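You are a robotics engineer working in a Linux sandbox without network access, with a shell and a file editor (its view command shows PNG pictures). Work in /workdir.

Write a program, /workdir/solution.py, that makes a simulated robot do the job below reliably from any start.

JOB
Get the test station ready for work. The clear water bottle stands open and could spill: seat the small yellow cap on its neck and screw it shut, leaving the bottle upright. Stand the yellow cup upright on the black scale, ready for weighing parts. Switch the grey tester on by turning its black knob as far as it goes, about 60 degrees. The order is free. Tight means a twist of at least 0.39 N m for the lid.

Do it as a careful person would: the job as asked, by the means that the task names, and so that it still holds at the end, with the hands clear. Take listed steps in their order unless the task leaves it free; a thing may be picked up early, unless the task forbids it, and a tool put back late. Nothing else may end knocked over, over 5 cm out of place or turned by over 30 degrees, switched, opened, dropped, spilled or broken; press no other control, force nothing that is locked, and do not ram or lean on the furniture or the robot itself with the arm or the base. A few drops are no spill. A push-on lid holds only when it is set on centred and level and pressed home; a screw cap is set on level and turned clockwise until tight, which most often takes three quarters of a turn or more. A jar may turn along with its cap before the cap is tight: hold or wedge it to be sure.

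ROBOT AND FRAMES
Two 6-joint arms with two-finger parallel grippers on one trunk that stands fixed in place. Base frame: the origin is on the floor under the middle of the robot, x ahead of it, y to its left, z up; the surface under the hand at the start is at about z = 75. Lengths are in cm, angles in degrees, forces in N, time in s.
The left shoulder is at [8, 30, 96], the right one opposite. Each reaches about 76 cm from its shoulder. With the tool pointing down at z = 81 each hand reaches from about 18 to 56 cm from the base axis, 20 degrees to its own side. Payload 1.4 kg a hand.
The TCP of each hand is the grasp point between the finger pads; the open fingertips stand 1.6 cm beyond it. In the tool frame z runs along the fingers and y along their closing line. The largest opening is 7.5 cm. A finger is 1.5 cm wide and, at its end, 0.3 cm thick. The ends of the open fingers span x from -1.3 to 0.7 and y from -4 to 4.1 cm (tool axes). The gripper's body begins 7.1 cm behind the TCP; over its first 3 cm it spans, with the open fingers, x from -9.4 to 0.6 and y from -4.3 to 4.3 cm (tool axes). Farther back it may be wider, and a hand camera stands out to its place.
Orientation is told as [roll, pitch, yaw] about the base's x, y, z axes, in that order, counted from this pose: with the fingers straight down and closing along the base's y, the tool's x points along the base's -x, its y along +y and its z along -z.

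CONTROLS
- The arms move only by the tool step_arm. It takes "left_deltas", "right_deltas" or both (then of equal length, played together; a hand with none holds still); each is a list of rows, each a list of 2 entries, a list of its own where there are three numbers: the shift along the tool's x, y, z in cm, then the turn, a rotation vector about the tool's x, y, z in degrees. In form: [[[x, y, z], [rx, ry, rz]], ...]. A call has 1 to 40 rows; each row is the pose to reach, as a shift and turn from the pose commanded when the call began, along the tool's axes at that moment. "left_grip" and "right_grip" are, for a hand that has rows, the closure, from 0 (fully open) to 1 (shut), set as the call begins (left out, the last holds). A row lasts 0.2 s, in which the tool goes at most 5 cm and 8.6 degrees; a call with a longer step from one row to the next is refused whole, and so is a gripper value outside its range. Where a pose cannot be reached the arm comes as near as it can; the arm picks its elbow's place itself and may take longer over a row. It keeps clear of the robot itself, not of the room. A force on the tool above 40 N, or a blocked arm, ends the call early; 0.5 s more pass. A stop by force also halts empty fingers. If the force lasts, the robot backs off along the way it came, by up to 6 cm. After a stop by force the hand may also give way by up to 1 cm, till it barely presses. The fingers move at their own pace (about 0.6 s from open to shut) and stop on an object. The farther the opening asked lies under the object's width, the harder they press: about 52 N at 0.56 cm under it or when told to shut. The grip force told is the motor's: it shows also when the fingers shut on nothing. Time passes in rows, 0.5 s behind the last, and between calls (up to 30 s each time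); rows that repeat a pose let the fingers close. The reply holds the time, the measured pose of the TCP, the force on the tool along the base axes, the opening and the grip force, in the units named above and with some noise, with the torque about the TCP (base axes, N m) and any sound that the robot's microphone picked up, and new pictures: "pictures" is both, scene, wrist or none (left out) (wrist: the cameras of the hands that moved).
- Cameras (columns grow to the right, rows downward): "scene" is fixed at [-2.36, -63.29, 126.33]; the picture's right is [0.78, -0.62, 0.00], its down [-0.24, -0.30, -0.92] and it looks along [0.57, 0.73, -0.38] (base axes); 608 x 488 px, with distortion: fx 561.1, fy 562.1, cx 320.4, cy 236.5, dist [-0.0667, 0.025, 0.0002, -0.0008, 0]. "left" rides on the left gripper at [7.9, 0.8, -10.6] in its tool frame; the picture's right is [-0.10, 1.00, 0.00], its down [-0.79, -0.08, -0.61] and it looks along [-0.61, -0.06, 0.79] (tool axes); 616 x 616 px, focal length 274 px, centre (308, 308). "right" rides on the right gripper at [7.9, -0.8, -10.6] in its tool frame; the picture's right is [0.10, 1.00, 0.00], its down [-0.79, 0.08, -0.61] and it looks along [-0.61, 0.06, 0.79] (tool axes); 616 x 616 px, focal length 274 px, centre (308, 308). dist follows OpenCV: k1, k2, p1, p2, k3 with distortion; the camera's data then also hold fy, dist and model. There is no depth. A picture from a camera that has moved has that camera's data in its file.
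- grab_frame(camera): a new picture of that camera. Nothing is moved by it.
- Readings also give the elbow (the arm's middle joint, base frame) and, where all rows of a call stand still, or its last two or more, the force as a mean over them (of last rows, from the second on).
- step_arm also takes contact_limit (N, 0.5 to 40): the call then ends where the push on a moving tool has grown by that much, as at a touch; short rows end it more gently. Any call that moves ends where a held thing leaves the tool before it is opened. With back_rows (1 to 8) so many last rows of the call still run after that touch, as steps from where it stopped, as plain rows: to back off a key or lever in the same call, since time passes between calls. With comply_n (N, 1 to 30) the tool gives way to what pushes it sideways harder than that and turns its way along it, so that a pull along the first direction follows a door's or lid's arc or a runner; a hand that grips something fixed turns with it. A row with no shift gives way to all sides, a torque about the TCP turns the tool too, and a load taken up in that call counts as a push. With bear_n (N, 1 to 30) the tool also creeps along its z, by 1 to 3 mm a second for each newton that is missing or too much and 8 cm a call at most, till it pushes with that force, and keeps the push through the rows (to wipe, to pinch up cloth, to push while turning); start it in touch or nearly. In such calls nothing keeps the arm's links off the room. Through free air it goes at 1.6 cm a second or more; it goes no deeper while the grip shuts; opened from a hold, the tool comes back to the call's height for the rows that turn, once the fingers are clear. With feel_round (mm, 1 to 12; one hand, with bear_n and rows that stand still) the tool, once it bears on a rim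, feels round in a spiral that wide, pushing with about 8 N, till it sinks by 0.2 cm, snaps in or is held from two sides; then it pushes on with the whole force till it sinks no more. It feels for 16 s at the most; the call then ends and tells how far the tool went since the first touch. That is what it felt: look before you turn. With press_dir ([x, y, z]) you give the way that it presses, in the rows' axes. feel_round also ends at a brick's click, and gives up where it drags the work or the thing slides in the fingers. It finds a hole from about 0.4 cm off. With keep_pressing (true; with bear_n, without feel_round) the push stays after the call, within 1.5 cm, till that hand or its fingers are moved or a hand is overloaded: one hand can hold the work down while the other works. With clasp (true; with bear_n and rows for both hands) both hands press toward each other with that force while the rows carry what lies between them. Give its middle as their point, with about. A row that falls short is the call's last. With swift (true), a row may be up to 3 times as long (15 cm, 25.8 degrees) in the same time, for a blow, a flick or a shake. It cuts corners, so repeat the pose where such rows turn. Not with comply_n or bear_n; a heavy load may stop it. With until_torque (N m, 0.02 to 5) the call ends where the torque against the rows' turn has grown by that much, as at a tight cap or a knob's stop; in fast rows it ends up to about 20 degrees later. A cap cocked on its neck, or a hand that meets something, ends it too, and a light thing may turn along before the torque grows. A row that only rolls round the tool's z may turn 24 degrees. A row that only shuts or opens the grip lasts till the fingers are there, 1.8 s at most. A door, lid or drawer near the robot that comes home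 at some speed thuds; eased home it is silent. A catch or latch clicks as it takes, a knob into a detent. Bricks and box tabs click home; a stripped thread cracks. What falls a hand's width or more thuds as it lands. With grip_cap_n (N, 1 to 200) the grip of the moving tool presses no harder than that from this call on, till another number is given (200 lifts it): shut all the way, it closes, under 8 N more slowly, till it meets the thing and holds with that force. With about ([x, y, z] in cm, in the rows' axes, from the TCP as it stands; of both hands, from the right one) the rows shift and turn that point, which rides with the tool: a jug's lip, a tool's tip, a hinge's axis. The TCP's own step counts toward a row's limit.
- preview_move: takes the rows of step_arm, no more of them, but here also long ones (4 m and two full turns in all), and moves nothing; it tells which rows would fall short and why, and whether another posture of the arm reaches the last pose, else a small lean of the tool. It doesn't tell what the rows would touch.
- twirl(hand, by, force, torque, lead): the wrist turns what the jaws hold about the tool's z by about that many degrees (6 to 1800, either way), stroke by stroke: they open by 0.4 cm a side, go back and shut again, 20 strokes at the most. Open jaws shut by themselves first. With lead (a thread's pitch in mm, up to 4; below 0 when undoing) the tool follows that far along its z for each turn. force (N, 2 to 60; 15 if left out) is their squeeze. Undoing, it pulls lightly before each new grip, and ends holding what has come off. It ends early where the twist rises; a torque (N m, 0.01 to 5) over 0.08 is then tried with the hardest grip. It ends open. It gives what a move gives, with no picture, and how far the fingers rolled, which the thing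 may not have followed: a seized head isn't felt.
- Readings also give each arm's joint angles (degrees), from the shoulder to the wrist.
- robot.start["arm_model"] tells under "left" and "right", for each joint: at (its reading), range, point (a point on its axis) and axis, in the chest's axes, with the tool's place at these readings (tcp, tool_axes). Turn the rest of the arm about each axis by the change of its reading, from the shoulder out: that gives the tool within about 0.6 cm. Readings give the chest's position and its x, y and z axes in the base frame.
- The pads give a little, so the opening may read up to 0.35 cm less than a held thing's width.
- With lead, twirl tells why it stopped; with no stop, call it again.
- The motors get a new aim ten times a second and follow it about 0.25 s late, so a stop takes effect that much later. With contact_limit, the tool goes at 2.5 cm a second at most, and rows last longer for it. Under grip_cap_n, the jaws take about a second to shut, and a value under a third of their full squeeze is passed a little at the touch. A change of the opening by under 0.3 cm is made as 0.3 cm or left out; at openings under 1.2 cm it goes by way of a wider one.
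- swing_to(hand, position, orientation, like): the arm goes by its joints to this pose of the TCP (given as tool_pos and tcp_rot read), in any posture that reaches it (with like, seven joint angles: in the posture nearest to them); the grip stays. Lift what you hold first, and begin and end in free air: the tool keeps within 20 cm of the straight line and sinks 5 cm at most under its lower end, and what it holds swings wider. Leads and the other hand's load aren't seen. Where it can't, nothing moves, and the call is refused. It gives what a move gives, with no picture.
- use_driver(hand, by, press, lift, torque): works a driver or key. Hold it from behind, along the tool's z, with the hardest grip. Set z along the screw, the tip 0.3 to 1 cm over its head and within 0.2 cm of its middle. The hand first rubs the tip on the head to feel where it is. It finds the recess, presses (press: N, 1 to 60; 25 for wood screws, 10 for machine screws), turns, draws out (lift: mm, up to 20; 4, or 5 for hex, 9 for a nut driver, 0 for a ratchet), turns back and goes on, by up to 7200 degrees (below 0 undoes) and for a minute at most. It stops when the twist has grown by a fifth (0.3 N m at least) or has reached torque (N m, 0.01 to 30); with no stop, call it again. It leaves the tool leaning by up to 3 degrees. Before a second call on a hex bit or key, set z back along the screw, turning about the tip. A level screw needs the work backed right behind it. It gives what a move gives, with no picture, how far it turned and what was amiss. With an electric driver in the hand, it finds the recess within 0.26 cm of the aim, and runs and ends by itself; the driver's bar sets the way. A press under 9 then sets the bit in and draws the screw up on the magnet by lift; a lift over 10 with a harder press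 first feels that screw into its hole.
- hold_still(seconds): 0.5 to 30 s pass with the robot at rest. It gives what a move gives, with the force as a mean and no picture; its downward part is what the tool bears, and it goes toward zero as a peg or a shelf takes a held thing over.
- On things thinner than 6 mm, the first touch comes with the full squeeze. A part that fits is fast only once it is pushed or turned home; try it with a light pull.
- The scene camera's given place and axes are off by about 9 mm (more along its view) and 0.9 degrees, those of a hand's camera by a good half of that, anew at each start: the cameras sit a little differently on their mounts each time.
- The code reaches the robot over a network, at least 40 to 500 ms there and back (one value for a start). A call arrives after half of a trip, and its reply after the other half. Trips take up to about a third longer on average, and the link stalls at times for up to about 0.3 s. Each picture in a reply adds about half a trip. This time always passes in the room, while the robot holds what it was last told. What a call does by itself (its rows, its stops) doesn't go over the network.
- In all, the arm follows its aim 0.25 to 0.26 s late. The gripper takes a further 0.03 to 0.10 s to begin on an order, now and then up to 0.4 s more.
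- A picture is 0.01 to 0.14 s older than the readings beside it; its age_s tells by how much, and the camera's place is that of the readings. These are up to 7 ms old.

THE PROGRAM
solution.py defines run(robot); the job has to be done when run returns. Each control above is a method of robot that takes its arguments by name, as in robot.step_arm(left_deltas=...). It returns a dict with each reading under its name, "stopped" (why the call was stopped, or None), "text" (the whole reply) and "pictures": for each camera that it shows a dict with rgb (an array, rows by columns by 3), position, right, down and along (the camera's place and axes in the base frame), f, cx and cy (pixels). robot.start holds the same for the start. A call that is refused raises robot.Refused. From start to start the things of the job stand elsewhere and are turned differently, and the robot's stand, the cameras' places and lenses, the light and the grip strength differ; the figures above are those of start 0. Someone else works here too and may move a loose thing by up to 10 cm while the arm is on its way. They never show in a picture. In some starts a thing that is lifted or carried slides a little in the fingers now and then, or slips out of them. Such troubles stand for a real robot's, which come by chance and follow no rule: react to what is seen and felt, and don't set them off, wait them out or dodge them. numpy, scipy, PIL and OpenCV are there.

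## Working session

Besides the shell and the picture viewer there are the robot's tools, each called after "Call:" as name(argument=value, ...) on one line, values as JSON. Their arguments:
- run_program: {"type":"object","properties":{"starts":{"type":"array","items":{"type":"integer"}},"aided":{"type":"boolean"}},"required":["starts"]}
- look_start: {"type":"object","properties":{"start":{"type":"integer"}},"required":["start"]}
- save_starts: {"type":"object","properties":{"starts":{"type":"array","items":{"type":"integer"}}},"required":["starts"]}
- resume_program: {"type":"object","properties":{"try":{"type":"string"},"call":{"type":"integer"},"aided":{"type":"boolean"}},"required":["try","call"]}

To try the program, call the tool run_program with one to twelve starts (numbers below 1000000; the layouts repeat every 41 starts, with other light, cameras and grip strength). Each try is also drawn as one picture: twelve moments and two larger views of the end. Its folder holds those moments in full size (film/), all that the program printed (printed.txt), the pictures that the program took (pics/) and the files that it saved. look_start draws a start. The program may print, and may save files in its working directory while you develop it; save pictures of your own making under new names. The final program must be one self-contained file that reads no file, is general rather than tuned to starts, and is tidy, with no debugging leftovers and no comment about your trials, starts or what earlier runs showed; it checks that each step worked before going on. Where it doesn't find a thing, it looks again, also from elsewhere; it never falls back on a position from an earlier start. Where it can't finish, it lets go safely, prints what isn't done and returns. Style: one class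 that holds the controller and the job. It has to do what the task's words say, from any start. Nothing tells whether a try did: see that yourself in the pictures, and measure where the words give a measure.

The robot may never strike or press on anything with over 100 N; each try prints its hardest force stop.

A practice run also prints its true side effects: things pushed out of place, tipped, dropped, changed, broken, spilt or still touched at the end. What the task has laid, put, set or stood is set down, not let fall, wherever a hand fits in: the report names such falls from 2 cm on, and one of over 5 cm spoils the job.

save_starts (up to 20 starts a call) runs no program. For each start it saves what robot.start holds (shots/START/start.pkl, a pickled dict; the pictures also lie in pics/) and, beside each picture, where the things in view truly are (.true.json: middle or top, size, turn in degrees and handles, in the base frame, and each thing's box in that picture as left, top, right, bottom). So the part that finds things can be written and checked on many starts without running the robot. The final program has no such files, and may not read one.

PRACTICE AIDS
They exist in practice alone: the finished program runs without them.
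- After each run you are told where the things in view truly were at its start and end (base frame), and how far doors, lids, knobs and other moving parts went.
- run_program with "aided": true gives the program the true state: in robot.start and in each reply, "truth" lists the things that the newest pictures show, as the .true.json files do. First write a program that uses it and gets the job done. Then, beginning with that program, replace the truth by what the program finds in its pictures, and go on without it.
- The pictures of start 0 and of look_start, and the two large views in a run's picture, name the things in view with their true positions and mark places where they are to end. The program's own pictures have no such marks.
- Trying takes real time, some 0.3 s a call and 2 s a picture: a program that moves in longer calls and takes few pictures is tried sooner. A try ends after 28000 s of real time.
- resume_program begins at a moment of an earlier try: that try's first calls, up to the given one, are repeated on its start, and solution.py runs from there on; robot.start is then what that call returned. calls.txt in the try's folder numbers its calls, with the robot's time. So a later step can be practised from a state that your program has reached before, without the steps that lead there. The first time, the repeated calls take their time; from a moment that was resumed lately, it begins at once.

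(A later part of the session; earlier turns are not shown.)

```bash
cd /workdir && cat src/b_*.py
```

```text
# The left hand camera's nominal mount and the open gripper's edges that it sees (tool frame).
# The right hand is the mirror image of the left.
FOCAL, CENTRE, PIXELS = 274.5, 307.5, 616
LENS_PLACE = np.array([8.0, 0.8, -10.63])
LENS_AXES = Rotation.from_matrix(
    [[-0.097, -0.787, -0.609], [0.995, -0.077, -0.060], [0.0, -0.612, 0.791]]).as_matrix()
GRIPPER_EDGES = np.array([
    [-0.35, -3.65, 1.42, -6.08, -4.03, -4.69], [0.72, -4.0, 1.31, 0.69, -4.48, -1.13],
    [0.71, -4.51, -1.3, 0.72, -6.2, -5.36], [0.7, -6.24, -5.47, 0.7, -6.26, -6.15],
    [0.11, -6.21, -6.26, -4.86, -6.2, -6.25], [-0.58, 3.73, 1.25, -4.69, 3.98, -3.28],
    [0.69, 4.11, 1.24, 0.71, 4.53, -1.15], [0.75, 4.59, -1.47, 0.72, 6.02, -4.88],
    [0.57, 6.2, -5.2, 0.58, 6.22, -6.92], [0.74, 6.3, -6.95, -3.32, 6.34, -6.92],
    [0.8, 0.95, -6.46, 0.79, 2.75, -6.45], [-0.07, 0.19, -6.46, 0.46, 0.27, -7.34],
    [0.07, -2.19, -7.11, 0.03, 0.39, -7.1], [-3.16, -3.66, -8.63, -9.25, -3.74, -8.59],
    [-1.79, 3.72, -8.63, -8.06, 3.72, -8.63], [0.61, -4.24, 1.7, 0.77, -3.88, 1.37],
    [0.3, 4.2, 2.16, 0.62, 4.05, 1.58]]).reshape(-1, 2, 3)

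# Sizes of the things, from the middle of their foot. The tester's origin lies under its knob
# and the scale's under its middle; their x points away from the user.
CAP_RADIUS, CAP_HEIGHT = 1.55, 1.35
CUP_FOOT, CUP_RIM, CUP_HEIGHT = 2.88, 3.69, 10.1
BOTTLE_RADIUS, BOTTLE_HEIGHT = 3.25, 21.3
RING_RADIUS, RING_FOOT, RING_TOP = 1.53, 19.95, 20.3
SCALE_HEIGHT, PAN_MIDDLE = 1.8, np.array([1.9, 0.0, 1.8])
KNOB_HEIGHT = 4.0
YELLOW, BRIGHT, DARK, ANY = range(4)


def lathe(*profile):
    """Points of a body of revolution, from pairs of radius and height."""
    turn = np.linspace(0, 2 * np.pi, 72, endpoint=False)
    return np.vstack([np.c_[r * np.cos(turn), r * np.sin(turn), np.full(72, z)] for r, z in profile])


def block(xs, ys, zs):
    return np.array(list(itertools.product(xs, ys, zs)), float)


def part(points, contrast, count, least, keep="all", halo=0.0):
    """A convex piece whose outline shows by a contrast at the least share of so many points.

    keep tells which stretch of the outline counts, halo by how many pixels blur widens it.
    """
    return {"points": points, "contrast": contrast, "count": count, "least": least, "keep": keep, "halo": halo}


RING = lathe((RING_RADIUS, RING_FOOT), (RING_RADIUS, RING_TOP))
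SHAPES = {
    "tester": [part(block((-6.7, -2.29), (-1.88, 3.72), (0.89,)), YELLOW, 20, 0.75),
               part(block((-6.7, -2.29), (4.69, 10.32), (0.89,)), YELLOW, 20, 0.75),
               part(block((0.12,), (-3.4, 11.82), (0.97, 7.3)), BRIGHT, 32, 0.65, "front"),
               part(lathe((1.16, 0.0))[:, ::-1] + [-0.03, 0.0, KNOB_HEIGHT], DARK, 12, 0.0, "front")],
    "scale": [part(block((-9.8, -7.4), (-3.0, 3.0), (1.9,)), BRIGHT, 24, 0.8, halo=0.35),
              part(np.vstack([lathe((2.0, 1.72)) + corner for corner in block((-8.92, 8.92), (-6.45, 6.45), (0.0,))]),
                   ANY, 40, 0.6, halo=0.35)],
    "cup": [part(lathe((2.63, 0.0), (CUP_FOOT, 0.25), (CUP_RIM, CUP_HEIGHT)), YELLOW, 60, 0.82, halo=0.25)],
    "bottle": [part(RING, YELLOW, 48, 0.8, "collar", halo=1.0),
               part(lathe((BOTTLE_RADIUS, 6.9), (BOTTLE_RADIUS, 11.3)), ANY, 64, 0.55, "sides", halo=0.2),
               part(lathe((BOTTLE_RADIUS, 6.78)), ANY, 24, 0.4, "near")],
    "neck": [part(RING, YELLOW, 64, 0.75, "collar", halo=0.5)],
    "cap": [part(lathe((CAP_RADIUS, 0.0), (CAP_RADIUS, 1.23), (1.45, CAP_HEIGHT)), YELLOW, 40, 0.9)],
}


def project(view, points):
    local = (points - view["place"]) @ view["axes"]
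    return CENTRE + FOCAL * local[..., :2] / np.maximum(local[..., 2:], 0.5)


def cast(view, pixels, height):
    """Where the rays through these pixels meet a level plane (far off if they never do)."""
    rays = np.concatenate([(pixels - CENTRE) / FOCAL, np.ones(pixels.shape[:-1] + (1,))], -1) @ view["axes"].T
    reach = (height - view["place"][2]) / np.where(rays[..., 2:] == 0, 1e-9, rays[..., 2:])
    return view["place"] + rays * np.where(reach > 0, reach, 1e4)


def sample(image, pixels, order=1):
    return map_coordinates(image, [pixels[..., 1], pixels[..., 0]], order=order, mode="nearest")


def in_sight(view, pixels):
    inside = np.all((pixels > 3) & (pixels < PIXELS - 4), -1)
    return inside & (sample(view["hidden"], pixels, 0) == 0)


def peak_offsets(response, offsets):
    """The strength and the sub-pixel place of the highest peak in each row."""
    top = response.max(1, keepdims=True)
    near = abs(offsets - offsets[response.argmax(1)][:, None]) < 2
    weight = np.maximum(response - 0.7 * top, 0) * near
    return top[:, 0], weight @ offsets / (weight.sum(1) + 1e-9)


def fit_mount(hand, images):
    """The place and axes of a hand's camera in its tool frame, from the gripper's own edges."""
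    tensor = 0.0
    for image in images:
        level = cv2.GaussianBlur(np.log(np.float32(image[:, ::SIDE[hand]]) + 12), (0, 0), 0.8)
        gx, gy = cv2.Sobel(level, -1, 1, 0) / 8, cv2.Sobel(level, -1, 0, 1) / 8
        terms = np.dstack([(gx * gx).sum(2), (gx * gy).sum(2), (gy * gy).sum(2)])
        size = np.sqrt(terms[..., :1] + terms[..., 2:] + 1e-9)
        tensor = tensor + terms / (size * (0.06 + size)) / len(images)

    def strength(field, pixels, normal, order):
        xx, xy, yy = (sample(field[..., k], pixels, order) for k in range(3))
        return xx * normal[..., 0] ** 2 + 2 * xy * normal[..., 0] * normal[..., 1] + yy * normal[..., 1] ** 2

    counts = [8] * 15 + [2, 2]
    edges = np.repeat(GRIPPER_EDGES, counts, 0)
    along = np.concatenate([(np.arange(n) + 0.5) / n for n in counts])[:, None]
    points = edges[:, 0] + along * (edges[:, 1] - edges[:, 0])
    view = {"place": LENS_PLACE, "axes": LENS_AXES}
    normal = unit(project(view, edges[:, 1]) - project(view, edges[:, 0]))[:, ::-1] * [1, -1]
    shifts = block(*[np.arange(-1.95, 2, 0.15)] * 3)
    shifts = shifts[norm(shifts) < 2.2]
    score = strength(cv2.GaussianBlur(tensor, (0, 0), 2.5), project(view, points - shifts[:, None]), normal, 0)
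    error = np.r_[0.0, 0.0, 0.0, shifts[score.mean(1).argmax()]]

    def seen(e):
        return project({"place": LENS_PLACE + e[3:], "axes": rotation(e[:3]) @ LENS_AXES}, points)

    for width in (7, 5, 3, 2, 2):
        offsets = np.arange(-width, width + 0.1, 0.25)
        pixels = seen(error)
        top, gap = peak_offsets(
            strength(tensor, pixels[:, None] + offsets[:, None] * normal[:, None], normal[:, None], 1), offsets)
        slope = np.stack([((seen(error + step) - pixels) * normal).sum(1) for step in np.eye(6) * 1e-3], 1) * 1e3
        change = np.zeros(6)
        for _ in range(5):
            weight = (top > 0.2) / (1 + ((gap - slope @ change) * 5 / width) ** 2)
            change = np.linalg.solve(slope.T * weight @ slope + np.eye(6), slope.T * weight @ gap - error)
        error += change
    mirror = np.array([1.0, SIDE[hand], 1.0])
    axes = mirror[:, None] * (rotation(error[:3]) @ LENS_AXES) * [SIDE[hand], 1.0, 1.0]
    return mirror * (LENS_PLACE + error[3:]), axes


def gripper_mask(mount, gap):
    """The pixels that the hand's own fingers and body hide."""
    finger = np.array([[0.8, -0.1, 1.7], [-0.8, -0.1, 1.7], [0.8, 0.5, 1.7], [0.8, 1.0, -1.2], [0.8, 2.7, -5.3],
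                       [0.8, 2.7, -7.0], [0.8, -0.1, -7.0], [-9.4, -0.1, -6.0], [-9.4, 2.7, -7.0]])
    bodies = [(finger + [0, gap / 2, 0]) * [1, side, 1] for side in (-1, 1)]
    bodies.append(block((0.9, -9.4), (-4.4, 4.4), (-6.3, -12.5)))
    mask = np.zeros((PIXELS, PIXELS), np.uint8)
    for body in bodies:
        pixels = project({"place": mount[0], "axes": mount[1]}, body)
        cv2.fillConvexPoly(mask, cv2.convexHull(np.int32(pixels)), 1)
    return cv2.dilate(mask, np.ones((5, 5)))


def picture_layers(rgb):
    """The colours and the layers in which the things stand out."""
    colour = cv2.GaussianBlur(np.float32(rgb), (0, 0), 0.7)
    grey = colour.mean(2)
    yellow = colour[..., :2].min(2) - colour[..., 2]
    return {"colour": colour, "grey": grey, "yellowness": yellow / (grey + 15),
            "layers": (yellow, grey + colour[..., 0] - colour[..., 2], -grey)}


def outline(view, parts, foot, axes):
    """Points along the outlines of a thing's parts, with their outward normals and part numbers."""
    found = []
    toward = view["place"] - foot
    for index, piece in enumerate(parts):
        points = foot + piece["points"] @ axes.T
        if ((points - view["place"]) @ view["axes"][:, 2]).min() < 2:
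            continue
        if piece["keep"] == "front" and unit(toward) @ axes[:, 0] > -0.3:
            continue
        if piece["keep"] == "collar" and unit(view["place"] - points.mean(0)) @ axes[:, 2] < -0.15:
            continue
        corners = points[cv2.convexHull(np.float32(project(view, points)), returnPoints=False)[:, 0]]
        corners = np.vstack([corners, corners[:1]])
        sides = np.diff(project(view, corners), axis=0)
        run = np.r_[0, np.cumsum(norm(sides))]
        at = (np.arange(piece["count"]) + 0.5) * run[-1] / piece["count"]
        k = np.clip(np.searchsorted(run, at) - 1, 0, len(sides) - 1)
        chord = corners[k + 1] - corners[k]
        spots = corners[k] + ((at - run[k]) / (norm(sides)[k] + 1e-9))[:, None] * chord
        keep = np.ones(len(spots), bool)
        if piece["keep"] in ("near", "collar"):
            keep = ((spots - foot) @ axes)[:, :2] @ unit((toward @ axes)[:2]) > -0.2
        elif piece["keep"] == "sides":
            keep = abs(unit(chord) @ axes[:, 2]) > 0.9
        found.append((spots[keep], unit(sides[k])[keep, ::-1] * [1, -1], np.full(keep.sum(), index)))
    if not found:
        return np.zeros((0, 3)), np.zeros((0, 2)), np.zeros(0, int)
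    return tuple(np.concatenate(column) for column in zip(*found))


def contrast(view, kinds, inner, outer, order):
    """How well each pair of pixels shows the kind of edge that is looked for there."""
    out = np.zeros(inner.shape[:-1])
    for kind in set(kinds):
        rows = kinds == kind
        layers = view["layers"][kind:kind + 1] or [view["colour"][..., k] for k in range(3)]
        steps = np.stack([sample(one, inner[rows], order) - sample(one, outer[rows], order) for one in layers], -1)
        out[rows] = steps[..., 0] if kind != ANY else 0.6 * norm(steps) + 2 * abs(steps[..., 1] - steps[..., 0])
    return out


def pixel_slope(view, points, normal):
    """How far each point's image moves along its normal for a shift of the point."""
    local = (points - view["place"]) @ view["axes"]
    slope = np.c_[normal, -(normal * local[:, :2]).sum(1) / local[:, 2]] * FOCAL / local[:, 2:]
    return slope @ view["axes"].T


def fit_shape(view, parts, foot, axes, spread=1.2, give=(3.0, 3.0, 6.0)):
    """Moves a thing's outline onto the picture's edges; give is how readily it turns about x, y, z."""
    points, normal, index = outline(view, parts, foot, axes)
    if in_sight(view, project(view, points)).sum() < 10:
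        return None
    contrasts, halos = (np.array([piece[key] for piece in parts]) for key in ("contrast", "halo"))
    ray = points.mean(0) - view["place"]
    across = unit(np.cross(ray, view["axes"][:, 1]))
    grid = np.linspace(-spread, spread, 11)
    shifts = block(grid, grid, grid[1::2] * 2) @ np.array([across, np.cross(unit(ray), across), unit(ray)])
    pixels = project(view, points[:, None] + shifts)
    reach = np.clip(0.12 * spread * FOCAL / norm(ray), 1.5, 4.0) * normal[:, None]
    score = np.clip(contrast(view, contrasts[index], pixels - reach, pixels + reach, 0), 0, 40)
    score = np.where(in_sight(view, pixels), score, 10).mean(0) - 0.3 * norm(shifts) / spread
    foot, first_axes = foot + shifts[score.argmax()], axes
    stiffness = np.diag(np.r_[1 / np.radians(give), 0.5, 0.5, 0.5] ** 2) * 0.25
    for width in (5.0, 4.0, 3.0, 2.0, 2.0):
        points, normal, index = outline(view, parts, foot, axes)
        pixels = project(view, points)
        shown = in_sight(view, pixels)
        if shown.sum() < 10:
            return None
        offsets = np.arange(-width, width + 0.1, 0.25)
        line = pixels[:, None] + offsets[:, None] * normal[:, None]
        top, gap = peak_offsets(
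            contrast(view, contrasts[index], line - normal[:, None], line + normal[:, None], 1), offsets)
        sharp = shown & (top > 5 + 0.08 * sample(view["grey"], pixels)) & (abs(gap) < width - 0.4)
        gap, middle = gap - halos[index], points.mean(0)
        slope = pixel_slope(view, points, normal)
        slope = np.c_[np.cross(points - middle, slope), slope]
        turned, change = np.r_[np.radians(rotvec(axes @ first_axes.T)), 0, 0, 0], np.zeros(6)
        for _ in range(5):
            weight = sharp / (1 + ((gap - slope @ change) * 3.5 / width) ** 2)
            change = np.linalg.solve(slope.T * weight @ slope + stiffness, slope.T * weight @ gap - stiffness @ turned)
        turn = rotation(np.degrees(change[:3]))
        foot, axes = middle + turn @ (foot - middle) + change[3:], turn @ axes
    good = sharp & (abs(gap - slope @ change) < 0.7 + 8.0 / norm(ray))
    tally = [np.bincount(index[rows], minlength=len(parts)) for rows in (good, shown, slice(None))]
    points = middle + (points - middle) @ turn.T + change[3:]
    return {"foot": foot, "axes": axes, "support": tally[0] / np.maximum(tally[1], 1),
            "shown": tally[1] / np.maximum(tally[2], 1), "range": norm(ray),
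            "points": ((points - foot) @ axes)[good], "pixels": (pixels + gap[:, None] * normal)[good],
            "normal": normal[good], "part": index[good]}


def blobs(view, mask, least=12):
    """The outer contours of a mask's patches, away from the gripper."""
    contours = cv2.findContours(np.uint8(mask & (view["hidden"] == 0)), cv2.RETR_EXTERNAL, cv2.CHAIN_APPROX_NONE)[0]
    return [np.float64(cv2.convexHull(c)[:, 0]) for c in contours if len(c) >= least]


def area(polygon):
    return cv2.contourArea(cv2.convexHull(np.float32(polygon)))


def round_guesses(view, name):
    """Feet at which the cap, the cup or the bottle's ring would make one of the yellow patches."""
    body = SHAPES[name][0]["points"]
    for patch in blobs(view, view["yellowness"] > 0.3):
        foot = cast(view, (patch.min(0) + patch.max(0)) / 2, TABLE + body[:, 2].mean()) * [1, 1, 0] + TABLE * UP
        if norm(foot - view["place"]) < 75:
            ratio = area(patch) / (area(project(view, foot + body)) + 1)
            if (0.12 if name == "bottle" else 0.45) < ratio < 1.8:
                yield foot, 0.0


def flat_guesses(view, mask, points):
    """Feet and headings at which a level rectangle of a thing would make one of the mask's patches."""
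    width, length = np.ptp(points[:, :2], axis=0)
    for patch in blobs(view, mask, 24):
        flat = cast(view, patch, TABLE + points[0, 2])[:, :2]
        middle, size, angle = cv2.minAreaRect(np.float32(flat))
        sized = 0.7 < max(size) / length < 1.4 and 0.6 < min(size) / width < 1.5
        if sized and area(flat) > 0.7 * np.prod(size) and norm(middle - view["place"][:2]) < 70:
            outward = bearing(np.array(middle))
            heading = outward + (angle + 90 * (size[0] > size[1]) - outward + 90) % 180 - 90
            yield np.r_[middle, TABLE] - about(2, heading) @ points.mean(0) * [1, 1, 0], heading


def guesses(view, name):
    """Rough feet and headings at which the picture may show this thing."""
    if name == "tester":
        pads = [piece["points"] for piece in SHAPES[name][:2]]
        yellow = np.uint8(view["yellowness"] > 0.25)
        yield from flat_guesses(view, cv2.morphologyEx(yellow, cv2.MORPH_CLOSE, np.ones((9, 9))) > 0, np.vstack(pads))
        for pad in pads:
            yield from flat_guesses(view, yellow > 0, pad)
    elif name == "scale":
        around = cv2.medianBlur(np.uint8(view["grey"]), 61)
        lit = cv2.morphologyEx(np.uint8(view["grey"] > 1.45 * around + 12), cv2.MORPH_CLOSE, np.ones((3, 3)))
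        yield from flat_guesses(view, lit > 0, SHAPES[name][0]["points"])
    elif name != "neck":
        yield from round_guesses(view, name)


def trust(name, fit):
    """2 where the edges show a thing beyond doubt, 1 where they only bear out what was expected, else 0."""
    if fit is None:
        return 0
    shown, least = fit["shown"], np.array([piece["least"] for piece in SHAPES[name]])
    spare = np.where(shown < 0.3, 1.0, fit["support"] - least).min()
    if name == "bottle":
        whole, partly = shown[1] > 0.55 and (shown[0] > 0.55 or fit["range"] < 22), shown[0] > 0.55 or shown[1] > 0.85
    else:
        whole, partly = shown[:2].min() > 0.55, shown.max() > 0.4
    return 2 if whole and spare >= 0 else int(partly and spare >= -0.1)


def cap_gap(view, foot):
    """The clear stretch of neck between the bottle's ring and the cap above it; infinite if no cap shows there."""
    step, ring, cap = 0.04, 10, 20
    front = about(2, np.arange(-14.0, 15, 7)) @ unit((view["place"] - foot) * [1, 1, 0]) * CAP_RADIUS
    pixels = project(view, foot + front[:, None] + np.outer(np.arange(19.4, 24.0, step), UP))
    yellow = np.median(sample(view["yellowness"], pixels), 0)
    shown = yellow > max(0.25, 0.6 * np.percentile(yellow, 90))
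    solid = np.flatnonzero(np.convolve(shown[shown.argmax() + ring:], np.ones(cap))[cap - 1:] == cap)
    return solid[0] * step if len(solid) and shown.argmax() < 3 * ring else np.inf
```

```bash
cd /workdir && cat src/c_*.py
```

```text
# One estimate holds what is unknown. For each arm: the errors of its six joint readings, the shift of
# its base, and a shift and turn of the hand that hold only near the present posture. For each thing:
# the place of its foot and its heading.
ARM = {"left": np.arange(15), "right": np.arange(15, 30)}
SLOT = {name: 30 + 4 * k + np.arange(4) for k, name in enumerate(SHAPES)}
JOINT_DOUBT = np.array([0.7, 0.8, 1.0, 3.2, 1.8, 2.6])
LOCAL_DOUBT = np.array([0.12, 0.12, 0.12, 0.3, 0.3, 0.3])

# For each obstacle: the clearance that must be kept, the one that is wished for, and the weight of that wish.
MARGINS = {"table": (0.0, 3.0, 2.0), "stand": (1.5, 4.0, 5.0), "arm": (1.2, 7.0, 15.0), "bottle": (1.3, 6.0, 40.0),
           "cup": (1.0, 5.0, 15.0), "tester": (0.8, 4.0, 10.0), "scale": (0.8, 3.0, 10.0), "cap": (0.3, 2.0, 3.0),
           "unseen bottle": (1.0, 3.0, 5.0), "moved bottle": (-np.inf, 2.0, 0.4), "moved cup": (-np.inf, 2.0, 0.15),
           "joints": (0.0, 10.0, 4.0)}
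POSTS = {"bottle": ((BOTTLE_RADIUS, 15.5), (2.6, 18.0), (1.6, BOTTLE_HEIGHT + 0.5)),
         "cup": ((CUP_RIM, CUP_HEIGHT),), "cap": ((CAP_RADIUS, CAP_HEIGHT),)}
FILLS = {"cup": ((3.3, 5.5, 8.0), (3.0, 3.4, 3.8)), "bottle": ((3.6, 8.0), (3.3, 3.3))}
BOXES = {"tester": (((0.1, -3.4, 0), (13, 11.9, 7.5)), ((-0.9, 7.6, 2.7), (0, 9.4, 4.5)), ((-7.5, -3.4, 0), (0, 11.9, 0.9))),
         "scale": (((-11, -8.5, 0), (11, 8.5, 2.1)),)}
CLUTTER_HEIGHT = 14.0

# For each loose thing: the opening to come in with, the least and the most it reads when held, and the squeeze.
MAX_GAP = 7.5
GRIPS = {"cup": (4.5, 0.08, 2.0, 25.0), "cap": (4.7, 2.8, 3.4, 25.0), "bottle": (MAX_GAP, 5.2, 6.8, 30.0)}

# Poses of the left hand that sweep its side of the bench from above the bottle's height.
SURVEY = np.array([[30, 48, 103, 55, 22, 0], [46, 40, 103, 25, 25, 0], [44, 22, 103, -50, 28, 0],
                   [47, 15, 103, -8, 25, 0], [30, 16, 104, -10, 15, 0]], float)
PARKED = np.array([30, 38, 104, 15, 25, 0], float)
MIRROR = {hand: np.array([1, side, 1, side, 1, side]) for hand, side in SIDE.items()}

FINGERTIP = np.array([0.7, 0.0, 1.6])
CAP_SEATED = 20.65
BOTTLE_GRASP = np.array([0.0, 0.0, 11.0, 0.0, 85.0, 0.0])

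# The ways in to the things, as shifts from the grasp: ahead, to the left and up.
WAYS = {"cup": np.array([[-1.0, 0.0, 8.0], [0.0, 0.0, 3.5], [0.0, 0.0, 0.0]]),
        "cap": np.array([[-1.0, 0.0, 7.0], [0.0, 0.0, 3.0], [0.0, 0.0, 0.0]]),
        "bottle": np.array([[-12.0, 0.0, 3.0], [-8.5, 0.0, 0.7], [0.0, 0.0, 0.0]])}

# The fingertips' way at the knob: the place in the tester's frame and how far short of it they stand.
PUSH_WAY = np.array([[-0.8, 2.0, 0.0, 6.0], [-0.8, 2.0, 0.0, 2.0], [-0.5, 2.0, 0.0, 0.0], [-0.5, -1.3, 0.0, 0.0],
                     [-1.4, 0.3, 0.0, 1.0]])
TIGHT = 0.68


def cap_grasp(pitch):
    """The fingertips just above the table on either side of the cap."""
    return posed(np.array([-0.1 - 0.012 * (42 - pitch), 0.0, 0.12]), [0.0, pitch, 0.0], FINGERTIP)


def rim_grasp(side, pitch):
    """The fingers pinch the cup's sloping wall on its left (1) or right (-1), one inside and one outside."""
    sin, cos = np.sin(np.radians(pitch)), np.cos(np.radians(pitch))
    depth = min(2.0, 3.4 * cos / sin)
    behind = depth * sin / cos
    ahead = 1.5 * cos + max(depth - 1.5 * sin, 0) * (8.6 * cos - 7.1 * sin) / (8.6 * sin + 7.1 * cos)
    lean = about(0, -4.7 * side)
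    axes = lean @ facing(0.0, pitch)
    tip = np.array([0.0, side * (CUP_RIM - 0.2), CUP_HEIGHT]) + lean @ [(behind - ahead) / 2, 0.0, -depth]
    return grasp_of(pose_of(tip - axes @ FINGERTIP, axes), np.zeros(3))


def way_in(name, poses):
    """For any array of poses at a thing, the poses by which the hand comes in."""
    return shifted(poses[..., None, :], WAYS[name] @ flip(about(2, poses[..., 3])))


def cheapest(options):
    """The option whose cost, its first entry, is least."""
    return min(options, key=lambda option: option[0], default=(np.inf,))


class Job:
    """Drives both arms, keeps the estimate of the bench and does the three parts of the job."""

    def __init__(self, robot):
        self.robot = robot
        self.now = robot.start
        self.aim = {hand: self.joints(hand) for hand in SIDE}
        self.trim = {hand: np.zeros((2, 6)) for hand in SIDE}
        self.mount = {hand: (LENS_PLACE * [1, side, 1], LENS_AXES * np.outer([1, side, 1], [side, 1, 1]))
                      for hand, side in SIDE.items()}
        self.held = {hand: None for hand in SIDE}
        self.way_out = {hand: [] for hand in SIDE}
        self.grasp = {}
        self.view = {}
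        self.known = {}
        self.cap_seated = False
        self.random = np.random.default_rng(0)
        self.state = np.zeros(30 + 4 * len(SLOT))
        self.doubt = np.zeros((len(self.state),) * 2)
        self.last_posture = dict(self.aim)
        for hand, q in self.aim.items():
            # At rest the TCP is read nearly right, so the base shift all but cancels the joint errors.
            spread = np.diag(np.r_[JOINT_DOUBT, 0.4, 0.4, 0.4, LOCAL_DOUBT])
            spread[6:9, :6] = (forward(hand, q)[0] - forward(hand, q + np.diag(JOINT_DOUBT))[0]).T
            self.doubt[np.ix_(ARM[hand], ARM[hand])] = spread @ spread.T

    # Where the hands and the things are

    def joints(self, hand):
        axes = Rotation.from_euler("xyz", self.now[hand + "_tcp_rot"], degrees=True).as_matrix() @ TOOL_DOWN
        return inverse(hand, np.array(self.now[hand + "_tool_pos"]), axes)

    def gap(self, hand):
        return self.now[hand + "_finger_gap"]

    def tool(self, hand, q=None, state=None):
        """The true TCP, tool axes and arm points for the given or the present joint readings."""
        error = (self.state if state is None else state)[ARM[hand]]
        tcp, axes, points = forward(hand, (self.joints(hand) if q is None else q) + error[:6])
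        shift = error[6:9] + error[9:12]
        return tcp + shift, rotation(error[12:]) @ axes, [point + shift for point in points]

    def solve(self, hand, poses):
        """The joint readings at which the hand truly has these poses."""
        error = self.state[ARM[hand]]
        axes = rotation(-error[12:]) @ axes_of(poses)
        return inverse(hand, poses[..., :3] - error[6:9] - error[9:12], axes) - error[:6]

    def pose(self, hand):
        return pose_of(*self.tool(hand)[:2])

    def camera(self, hand, q=None, state=None):
        tcp, axes, _ = self.tool(hand, q, state)
        return {"place": tcp + axes @ self.mount[hand][0], "axes": axes @ self.mount[hand][1]}

    def foot(self, name):
        return self.state[SLOT[name][:3]]

    def heading(self, name):
        return self.state[SLOT[name][3]]

    def point(self, name, local):
        return self.foot(name) + np.asarray(local) @ about(2, self.heading(name)).T

    def afresh(self, name, foot, heading, lift):
        """The estimate with all forgotten about one thing but how high it stands."""
        state, doubt, slot = self.state.copy(), self.doubt.copy(), SLOT[name]
        state[slot] = foot[0], foot[1], TABLE + lift, heading
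        doubt[slot], doubt[:, slot] = 0.0, 0.0
        doubt[slot, slot] = 100.0, 100.0, 0.07 ** 2, 400.0 * (name in ("tester", "scale"))
        return state, doubt

    def fuse(self, hand, name, fit, state, doubt):
        """A Kalman update from a thing's edges: its misfit, the new estimate and the new doubt."""
        q, slot = self.joints(hand), SLOT[name]

        def misfit(x):
            points = x[slot[:3]] + fit["points"] @ about(2, x[slot[3]]).T
            return ((project(self.camera(hand, q, x), points) - fit["pixels"]) * fit["normal"]).sum(1)

        count = len(fit["part"])
        noise = 0.3 * max(1.0, count / 16) * np.eye(count) + 0.1 * (fit["part"] == fit["part"][:, None])
        slope, best = np.zeros((count, len(state))), state
        for _ in range(3):
            base = misfit(best)
            for k in np.r_[ARM[hand], slot]:
                slope[:, k] = (misfit(best + 1e-3 * (np.arange(len(state)) == k)) - base) * 1e3
            surprise = slope @ (best - state) - base
            weights = np.linalg.inv(slope @ doubt @ slope.T + noise)
            gain = doubt @ slope.T @ weights
            best = state + gain @ surprise
        doubt = doubt - gain @ slope @ doubt
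        return surprise @ weights @ surprise, best, (doubt + doubt.T) / 2

    def sightings(self, view, name):
        """Fits of a thing: first where it is expected, then wherever else it may show."""
        if name in self.known and self.believable(view, name, self.foot(name)):
            for spread in (0.6, 2.0):
                fit = fit_shape(view, SHAPES[name], self.foot(name), about(2, self.heading(name)), spread)
                if trust(name, fit):
                    yield fit
        for foot, heading in guesses(view, name):
            nearer = norm(foot - view["place"]) < self.known.get(name, np.inf)
            if (nearer or norm(foot - self.foot(name)) < 15) and self.believable(view, name, foot):
                fit = fit_shape(view, SHAPES[name], foot, about(2, heading))
                if trust(name, fit) == 2:
                    yield fit

    def accept(self, hand, name, fit):
        """Takes a fit into the estimate if it agrees with it; only one beyond doubt may show a thing moved."""
        lift = SCALE_HEIGHT * (name in ("cup", "cap") and self.on_scale(fit["foot"], 0.0))
        moved = self.fuse(hand, name, fit, *self.afresh(name, fit["foot"], bearing(fit["axes"][:, 0]), lift))
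        unmoved = self.fuse(hand, name, fit, self.state, self.doubt) if name in self.known else (np.inf,)
        agrees = unmoved[0] < moved[0] + 7 * trust(name, fit)
        if moved[0] > 15 * trust(name, fit) or not (agrees or trust(name, fit) == 2):
            return False
        _, self.state, self.doubt = unmoved if agrees else moved
        self.known[name] = min(self.known.get(name, np.inf), fit["range"])
        return True

    def study(self, hand, rgb, names, wary=False):
        """Improves the estimate from a picture just taken, the sure sightings first, and tells which things it shows."""
        q, local = self.joints(hand), ARM[hand][9:]
        kept = np.exp(-norm(q - self.last_posture[hand]) / 40)
        self.last_posture[hand] = q
        self.state[local] *= kept
        self.doubt[local] *= kept
        self.doubt[:, local] *= kept
        self.doubt[local, local] += (1 - kept ** 2) * LOCAL_DOUBT ** 2
        view = self.view[hand] = dict(picture_layers(rgb), hidden=gripper_mask(self.mount[hand], self.gap(hand)))
        seen, unsure = set(), []
        for name in names:
            view.update(self.camera(hand))
            for fit in self.sightings(view, name):
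                if trust(name, fit) < 2:
                    unsure.append((name, fit))
                elif self.accept(hand, name, fit):
                    seen.add(name)
                    break
        for name, fit in unsure:
            if not wary and name not in seen and self.accept(hand, name, fit):
                seen.add(name)
        view.update(self.camera(hand))
        return seen

    def on_scale(self, foot, margin):
        return "scale" in self.known and box_distance(
            foot * [1, 1, 0], self.foot("scale"), self.heading("scale"), (-11, -8.5, -200), (11, 8.5, 200)) < -margin

    def believable(self, view, name, foot):
        """Nothing stands on the tester, and a cap seen through the bottle is not where it seems."""
        if name == "cap" and "bottle" in self.known:
            sight = np.linspace(view["place"], foot + UP, 40)
            if post_distance(sight, self.foot("bottle"), BOTTLE_RADIUS, 17.0).min() < 1.0:
                return False
        return name == "tester" or "tester" not in self.known or box_distance(
            foot * [1, 1, 0], self.foot("tester"), self.heading("tester"), (-7.5, -3.4, -200), (13, 11.8, 200)) > 0
```

```bash
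cd /workdir && cat src/d_*.py
```

```text
    # What the arms must keep clear of

    def body(self, hand, q, gap):
        """Centres and radii of spheres that fill the arm, the hand and a large thing in it."""
        tcp, axes, (shoulder, elbow, knuckle, wrist, motor) = self.tool(hand, q)
        spheres = [(FINGER + [0, gap / 2, 0, 0]) * [1, side, 1, 1] for side in (-1, 1)]
        spheres.append(HAND_BODY * [1, SIDE[hand], 1, 1])
        if self.held[hand] in FILLS:
            grasp, (heights, radii) = self.grasp[hand], FILLS[self.held[hand]]
            spheres.append(np.c_[(np.outer(heights, UP) - grasp[:3]) @ axes_of(grasp), radii])
        spheres = np.vstack(spheres)
        links = [shoulder + t * (elbow - shoulder) for t in (0.35, 0.7, 1.0)]
        links += [elbow + t * (knuckle - elbow) for t in (0.2, 0.4, 0.6, 0.8, 1.0)] + [wrist, motor]
        centres = np.concatenate([tcp[..., None, :] + spheres[:, :3] @ flip(axes), np.stack(links, -2)], -2)
        return centres, np.r_[spheres[:, 3], 4.0, 4.0, 5.0, 5.0, 4.5, 4.0, 3.8, 4.0, 3.3, 3.3]

    def distances(self, hand, points, other):
        """How far these points are from each obstacle; other is the other arm's joints and opening, if it counts."""
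        found = {"table": points[..., 2] - TABLE, "stand": box_distance(points, 0.0, 0.0, (-12, -43, 0), (17.5, 43, 86.5))}
        if other:
            centres, radii = self.body(OTHER[hand], *other)
            squares = (points ** 2).sum(-1)[..., None] - 2 * points @ centres.T + (centres ** 2).sum(1)
            found["arm"] = (np.sqrt(abs(squares)) - radii).min(-1)
        for name, posts in POSTS.items():
            if name in self.known and self.held[hand] != name:
                found[name] = np.min([post_distance(points, self.foot(name), *post) for post in posts], 0)
                if name != "cap" and name not in self.held.values():
                    found["moved " + name] = np.maximum(post_distance(points, self.foot(name), 13.0, posts[-1][1]), 0)
        for name, boxes in BOXES.items():
            if name in self.known:
                found[name] = np.min([box_distance(points, self.foot(name), self.heading(name), *b) for b in boxes], 0)
        if "bottle" not in self.known:
            found["unseen bottle"] = np.where(points[..., 0] > 20, points[..., 2] - TABLE - BOTTLE_HEIGHT, 50.0)
        return found

    def clearances(self, hand, q, gap=None, other=None):
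        """The room left to each obstacle for any array of joint readings, and how low the arm then is."""
        centres, radii = self.body(hand, q, self.gap(hand) if gap is None else gap)
        other = (self.joints(OTHER[hand]), self.gap(OTHER[hand])) if other is None else other
        found = {name: far - radii for name, far in self.distances(hand, centres, other).items()}
        room = {name: far.min(-1) for name, far in found.items()}
        return dict(room, joints=joint_slack(q)), (np.clip(1 - found["table"] / CLUTTER_HEIGHT, 0, 1) ** 2).mean(-1)

    def risk(self, hand, poses, least=None, **options):
        """A cost for each pose, infinite where it can't be taken; least sets some margins anew or lifts them."""
        least, q = least or {}, self.solve(hand, poses)
        able = joint_slack(q) >= least.get("joints", 0.0)
        room, lowness = self.clearances(hand, q[able], **options)
        cost = np.full(able.shape, np.inf)
        cost[able] = lowness * 4.0 * (self.held[hand] not in ("cup", "bottle"))
        for name, far in room.items():
            needed, wished, weight = MARGINS[name]
            needed = least.get(name, needed)
            if needed is not None:
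                cost[able] += np.where(far < needed, np.inf, weight * np.maximum(1 - far / wished, 0) ** 2)
        return cost

    def route(self, hand, goal):
        """The stops of a cheap clear way to a pose; a cup or bottle in the hand is kept upright."""
        start = self.pose(hand)
        ends = self.clearances(hand, self.solve(hand, np.array([start, goal])))[0]
        least = {name: min(MARGINS[name][0] - 3 * (name == "joints"), far.min() - 0.3) for name, far in ends.items()}
        for count in (25, 50, 100):
            stops = start + self.random.choice([0, 0, 0.3, 0.5, 0.7, 1, 1], (20 * count, 1)) * change(start, goal)
            offsets = self.random.normal(size=stops.shape) * [4, 4, 12, 20, 15, 15]
            offsets[:, 2] = abs(offsets[:, 2])
            offsets[:, :2] += unit((arm_base(hand) - stops[:, :3])[:, :2]) * self.random.uniform(0, 14, (len(stops), 1))
            if self.held[hand] in ("cup", "bottle"):
                offsets *= [2, 2, 0.4, 1, 0, 0]
            stops = stops + offsets * self.random.uniform(0.1, 1.6, (len(stops), 1))
            lifts = [shifted(end, np.outer([4, 9, 15, 22], UP)) for end in (start, goal)]
            stops = np.vstack(lifts + [stops[stops[:, 4] > 8]])
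            risk = self.risk(hand, stops, least)
            usable = np.flatnonzero(np.isfinite(risk))
            usable = np.union1d(usable[:2 * count], usable[np.argsort(risk[usable])[:count]])
            way = self.link(hand, np.vstack([start, stops[usable], goal]), np.r_[0.0, risk[usable], 0.0], least)
            if way is not None:
                return way
        raise RuntimeError(f"the {hand} arm finds no clear way")

    def link(self, hand, stops, risk, least):
        """The cheapest chain of straight legs from the first stop to the last; legs are checked only as needed."""
        length = span(change(stops[:, None], stops))
        cost, checked = 8 + length * (1 + (risk[:, None] + risk) / 3), np.zeros(length.shape, bool)
        for _ in range(300):
            total, before = dijkstra(cost, indices=0, return_predecessors=True)
            if np.isinf(total[-1]):
                break
            way = [len(stops) - 1]
            while way[0]:
                way.insert(0, before[way[0]])
            legs = [(i, j) for i, j in zip(way, way[1:]) if not checked[i, j]]
            if not legs:
                return stops[way[1:]]
            for i, j in legs:
                poses = stops[i] + np.linspace(0, 1, int(length[i, j] / 1.5) + 3)[:, None] * change(stops[i], stops[j])
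                cost[i, j] = cost[j, i] = 8 + length[i, j] * (1 + self.risk(hand, poses, least).mean())
                checked[i, j] = checked[j, i] = True
        return None

    # Moving

    def command(self, hand, aims, **options):
        """Sends joint aims as rows, split where a row would be too long."""
        aims = np.vstack([self.aim[hand], aims])
        tcp, axes, _ = forward(hand, aims)
        size = np.maximum(norm(np.diff(tcp, axis=0)) / 4.5, norm(rotvec(flip(axes[:-1]) @ axes[1:])) / 7.8)
        aims = np.vstack([np.linspace(a, b, int(n) + 2)[1:] for a, b, n in zip(aims, aims[1:], size)])
        for first in range(0, len(aims), 40):
            tcp, axes, _ = forward(hand, np.vstack([self.aim[hand], aims[first:first + 40]]))
            rows = np.stack([(tcp[1:] - tcp[0]) @ axes[0], rotvec(axes[0].T @ axes[1:])], 1)
            self.now = self.robot.step_arm(**{hand + "_deltas": rows.tolist()}, **options)
            stopped = self.now["stopped"] or "out of reach" in self.now["text"] and "a pose is out of reach"
            self.aim[hand] = self.joints(hand) if stopped else aims[first:first + 40][-1]
            if stopped:
                return stopped

    def drive(self, hand, track, free=True, **options):
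        """Goes through joint readings, leading each joint by its friction, which a free move teaches anew."""
        q = self.joints(hand)
        if np.any(track < np.minimum(JOINT_LOW - 7, q - 2)) or np.any(track > np.maximum(JOINT_HIGH + 4, q + 2)):
            raise RuntimeError(f"a pose lies beyond the {hand} arm's reach")
        self.trim[hand] *= np.exp(-norm(track[-1] - q) / 80)
        lead, way, aims = self.aim[hand] - q, np.zeros(6), []
        for target, step in zip(track, np.diff(np.vstack([q, track]), axis=0)):
            low, high = np.outer([-1, 1], dead_band(target)) + self.trim[hand]
            way = np.clip(way + 12 * step, -1, 1)
            lead = np.clip(lead + 6 * step * (high - low), low, high)
            aims.append(target + lead)
        stopped = self.command(hand, aims, **options)
        if stopped and "until_torque" not in options:
            raise RuntimeError(f"the {hand} arm was stopped: {stopped}")
        if free:
            miss = np.clip(self.joints(hand) - track[-1], -0.8, 0.8) * (abs(way) > 0.99)
            self.trim[hand] -= miss * (0.4 + np.outer([-0.2, 0.2], way))
        return stopped

    def follow(self, hand, poses, **options):
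        return self.drive(hand, self.solve(hand, poses), **options)

    def move(self, hand, goal, pace=1.0, **options):
        """Goes straight to a pose, easing in and out, by about pace centimetres a row."""
        start = self.pose(hand)
        step = change(start, goal)
        t = np.linspace(0, 1, int(span(step * [1, 1, 1, 2, 2, 2]) / pace) + 4)[1:, None]
        self.follow(hand, start + step * (t * t * (3 - 2 * t) + np.sin(t * np.pi / 2)) / 2, **options)

    def reach(self, hand, goal, pace=0.6, within=0.15):
        """Goes straight to a pose and makes up for what is missed, chiefly with the joints that stick least."""
        self.move(hand, goal, pace)
        for _ in range(3):
            q = self.joints(hand)
            tcp, axes, _ = self.tool(hand, np.vstack([q, q + np.eye(6)]))
            misses = np.c_[tcp - goal[:3], 0.07 * rotvec(axes @ axes_of(goal).T)]
            if norm(misses[0]) < within:
                return
            slope, damping = misses[1:] - misses[0], np.diag([0.05, 0.45, 0.3, 0.05, 0.05, 0.05]) ** 2
            step = -np.linalg.solve(slope @ slope.T + damping, slope @ misses[0])
            self.drive(hand, q + np.outer([0.5, 1, 1], step * (abs(step) > 0.07)))

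    def travel(self, hand, goal, pace=2.4, gap=None):
        if gap is not None:
            self.grip(hand, gap, 20.0)
        for stop in self.route(hand, goal):
            self.move(hand, stop, pace)

    def withdraw(self, hand):
        """Takes the hand back out of a tight place by the way that it came in."""
        while self.way_out[hand]:
            self.move(hand, self.way_out[hand].pop(), 0.8, free=False)

    def park(self, hand):
        self.withdraw(hand)
        if span(change(self.pose(hand), PARKED * MIRROR[hand])) > 3:
            self.travel(hand, PARKED * MIRROR[hand])

    def grip(self, hand, gap, force=30.0):
        self.command(hand, [self.aim[hand]], **{hand + "_grip": 1 - gap / MAX_GAP, "grip_cap_n": force})

    # Looking

    def photograph(self, hand):
        self.command(hand, [self.aim[hand]], pictures="wrist")
        return self.now["pictures"][hand]["rgb"]

    def loose_names(self):
        return [name for name in SHAPES if name != "neck" and name not in self.held.values()]

    def look(self, hand, *extra):
        return self.study(hand, self.photograph(hand), self.loose_names() + list(extra))

    def survey(self):
        """Lifts both hands above the bottle's height, sweeps the bench and learns how the cameras sit."""
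        for hand in SIDE:
            pose = self.pose(hand)
            start = np.r_[pose[:3], 0.0, 0.0, 0.0]
            goal = np.r_[pose[:2], max(pose[2], 102.5), 0.0, 28.0 if pose[0] < 45 else 36.0, 0.0]
            self.follow(hand, np.linspace(start, goal, 9)[1:])
        for hand in SIDE:
            replies = [self.robot.start]
            for pose in SURVEY * MIRROR[hand]:
                self.move(hand, pose, 2.8)
                self.photograph(hand)
                replies.append(self.now)
            images = [reply["pictures"][hand]["rgb"] for reply in replies]
            self.mount[hand] = fit_mount(hand, images)
            for self.now, image in zip(replies, images):
                self.study(hand, image, self.loose_names(), wary=True)
            self.move(hand, PARKED * MIRROR[hand], 2.8)

    def find(self, *names):
        for name in names:
            if name not in self.known:
                self.search(name)

    def search(self, name):
        """Looks for a thing from ever new places, first about where it last was, till it is seen."""
        spots = block(np.arange(15, 91, 3.0), np.arange(-78, 79, 3.0), (TABLE,))
        hope = 0.02 + np.exp(-norm(spots - self.foot(name)) ** 2 / 300)
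        heights = np.vstack([piece["points"] for piece in SHAPES[name]])[:, 2]
        poses, worth = {}, {}
        for hand in (hand for hand in SIDE if not self.held[hand]):
            grid = np.array(list(itertools.product(
                (22, 32, 42, 52), range(-10, 66, 15), (104,), range(-70, 71, 28), (15, 30, 45), (0,))), float)
            poses[hand] = (grid * MIRROR[hand])[np.isfinite(self.risk(hand, grid * MIRROR[hand], other=()))]
            hidden, rows = gripper_mask(self.mount[hand], self.gap(hand)), []
            for q in self.solve(hand, poses[hand]):
                view = dict(self.camera(hand, q), hidden=hidden)
                shown = [in_sight(view, project(view, spots + z * UP)) for z in (heights.min(), heights.max())]
                rows.append(shown[0] * shown[1] * np.clip((55 - norm(spots - view["place"])) / 25, 0, 1))
            worth[hand] = np.array(rows)
        for _ in range(12 if worth else 0):
            hand = max(worth, key=lambda h: (worth[h] @ hope).max())
            best = (worth[hand] @ hope).argmax()
            if not self.held[OTHER[hand]]:
                self.park(OTHER[hand])
            hope = hope * (1 - 0.7 * worth[hand][best])
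            worth[hand][best] = 0
            if np.isfinite(self.risk(hand, poses[hand][best])):
                self.travel(hand, poses[hand][best])
                if name in self.look(hand):
                    return
        raise RuntimeError(f"the {name} is nowhere to be seen")

    def sight(self, hand, name):
        """Looks at a thing that the hand is about to work on, and gives up the plan if it is elsewhere."""
        was = self.foot(name)
        if name not in self.look(hand):
            del self.known[name]
            raise RuntimeError(f"the {name} is not where it was")
        if norm(self.foot(name) - was) > 2.0:
            raise RuntimeError(f"the {name} has been moved")

    def check_grasp(self, hand):
        """Makes sure that the held thing is still there, and measures how it now sits in the fingers."""
        name, grasp = self.held[hand], self.grasp[hand]
        self.look(hand)
        view = dict(self.view[hand], place=self.mount[hand][0], axes=self.mount[hand][1])
        for spread in (0.6, 1.5):
            fit = fit_shape(view, SHAPES[name], -grasp[:3] @ axes_of(grasp), axes_of(grasp).T, spread, (6.0, 6.0, 6.0))
            if trust(name, fit):
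                lean = np.cross(axes_of(grasp)[2], fit["axes"][:, 2])
                axes = rotation(np.degrees(lean) * np.clip(norm(lean) / 0.04 - 1, 0, 1)) @ axes_of(grasp).T
                self.grasp[hand] = grasp_of(pose_of(-fit["foot"] @ axes, axes.T), np.zeros(3))
                return fit
        if self.gap(hand) < GRIPS[name][1]:
            raise RuntimeError(f"the {name} has slipped out of the fingers")
```

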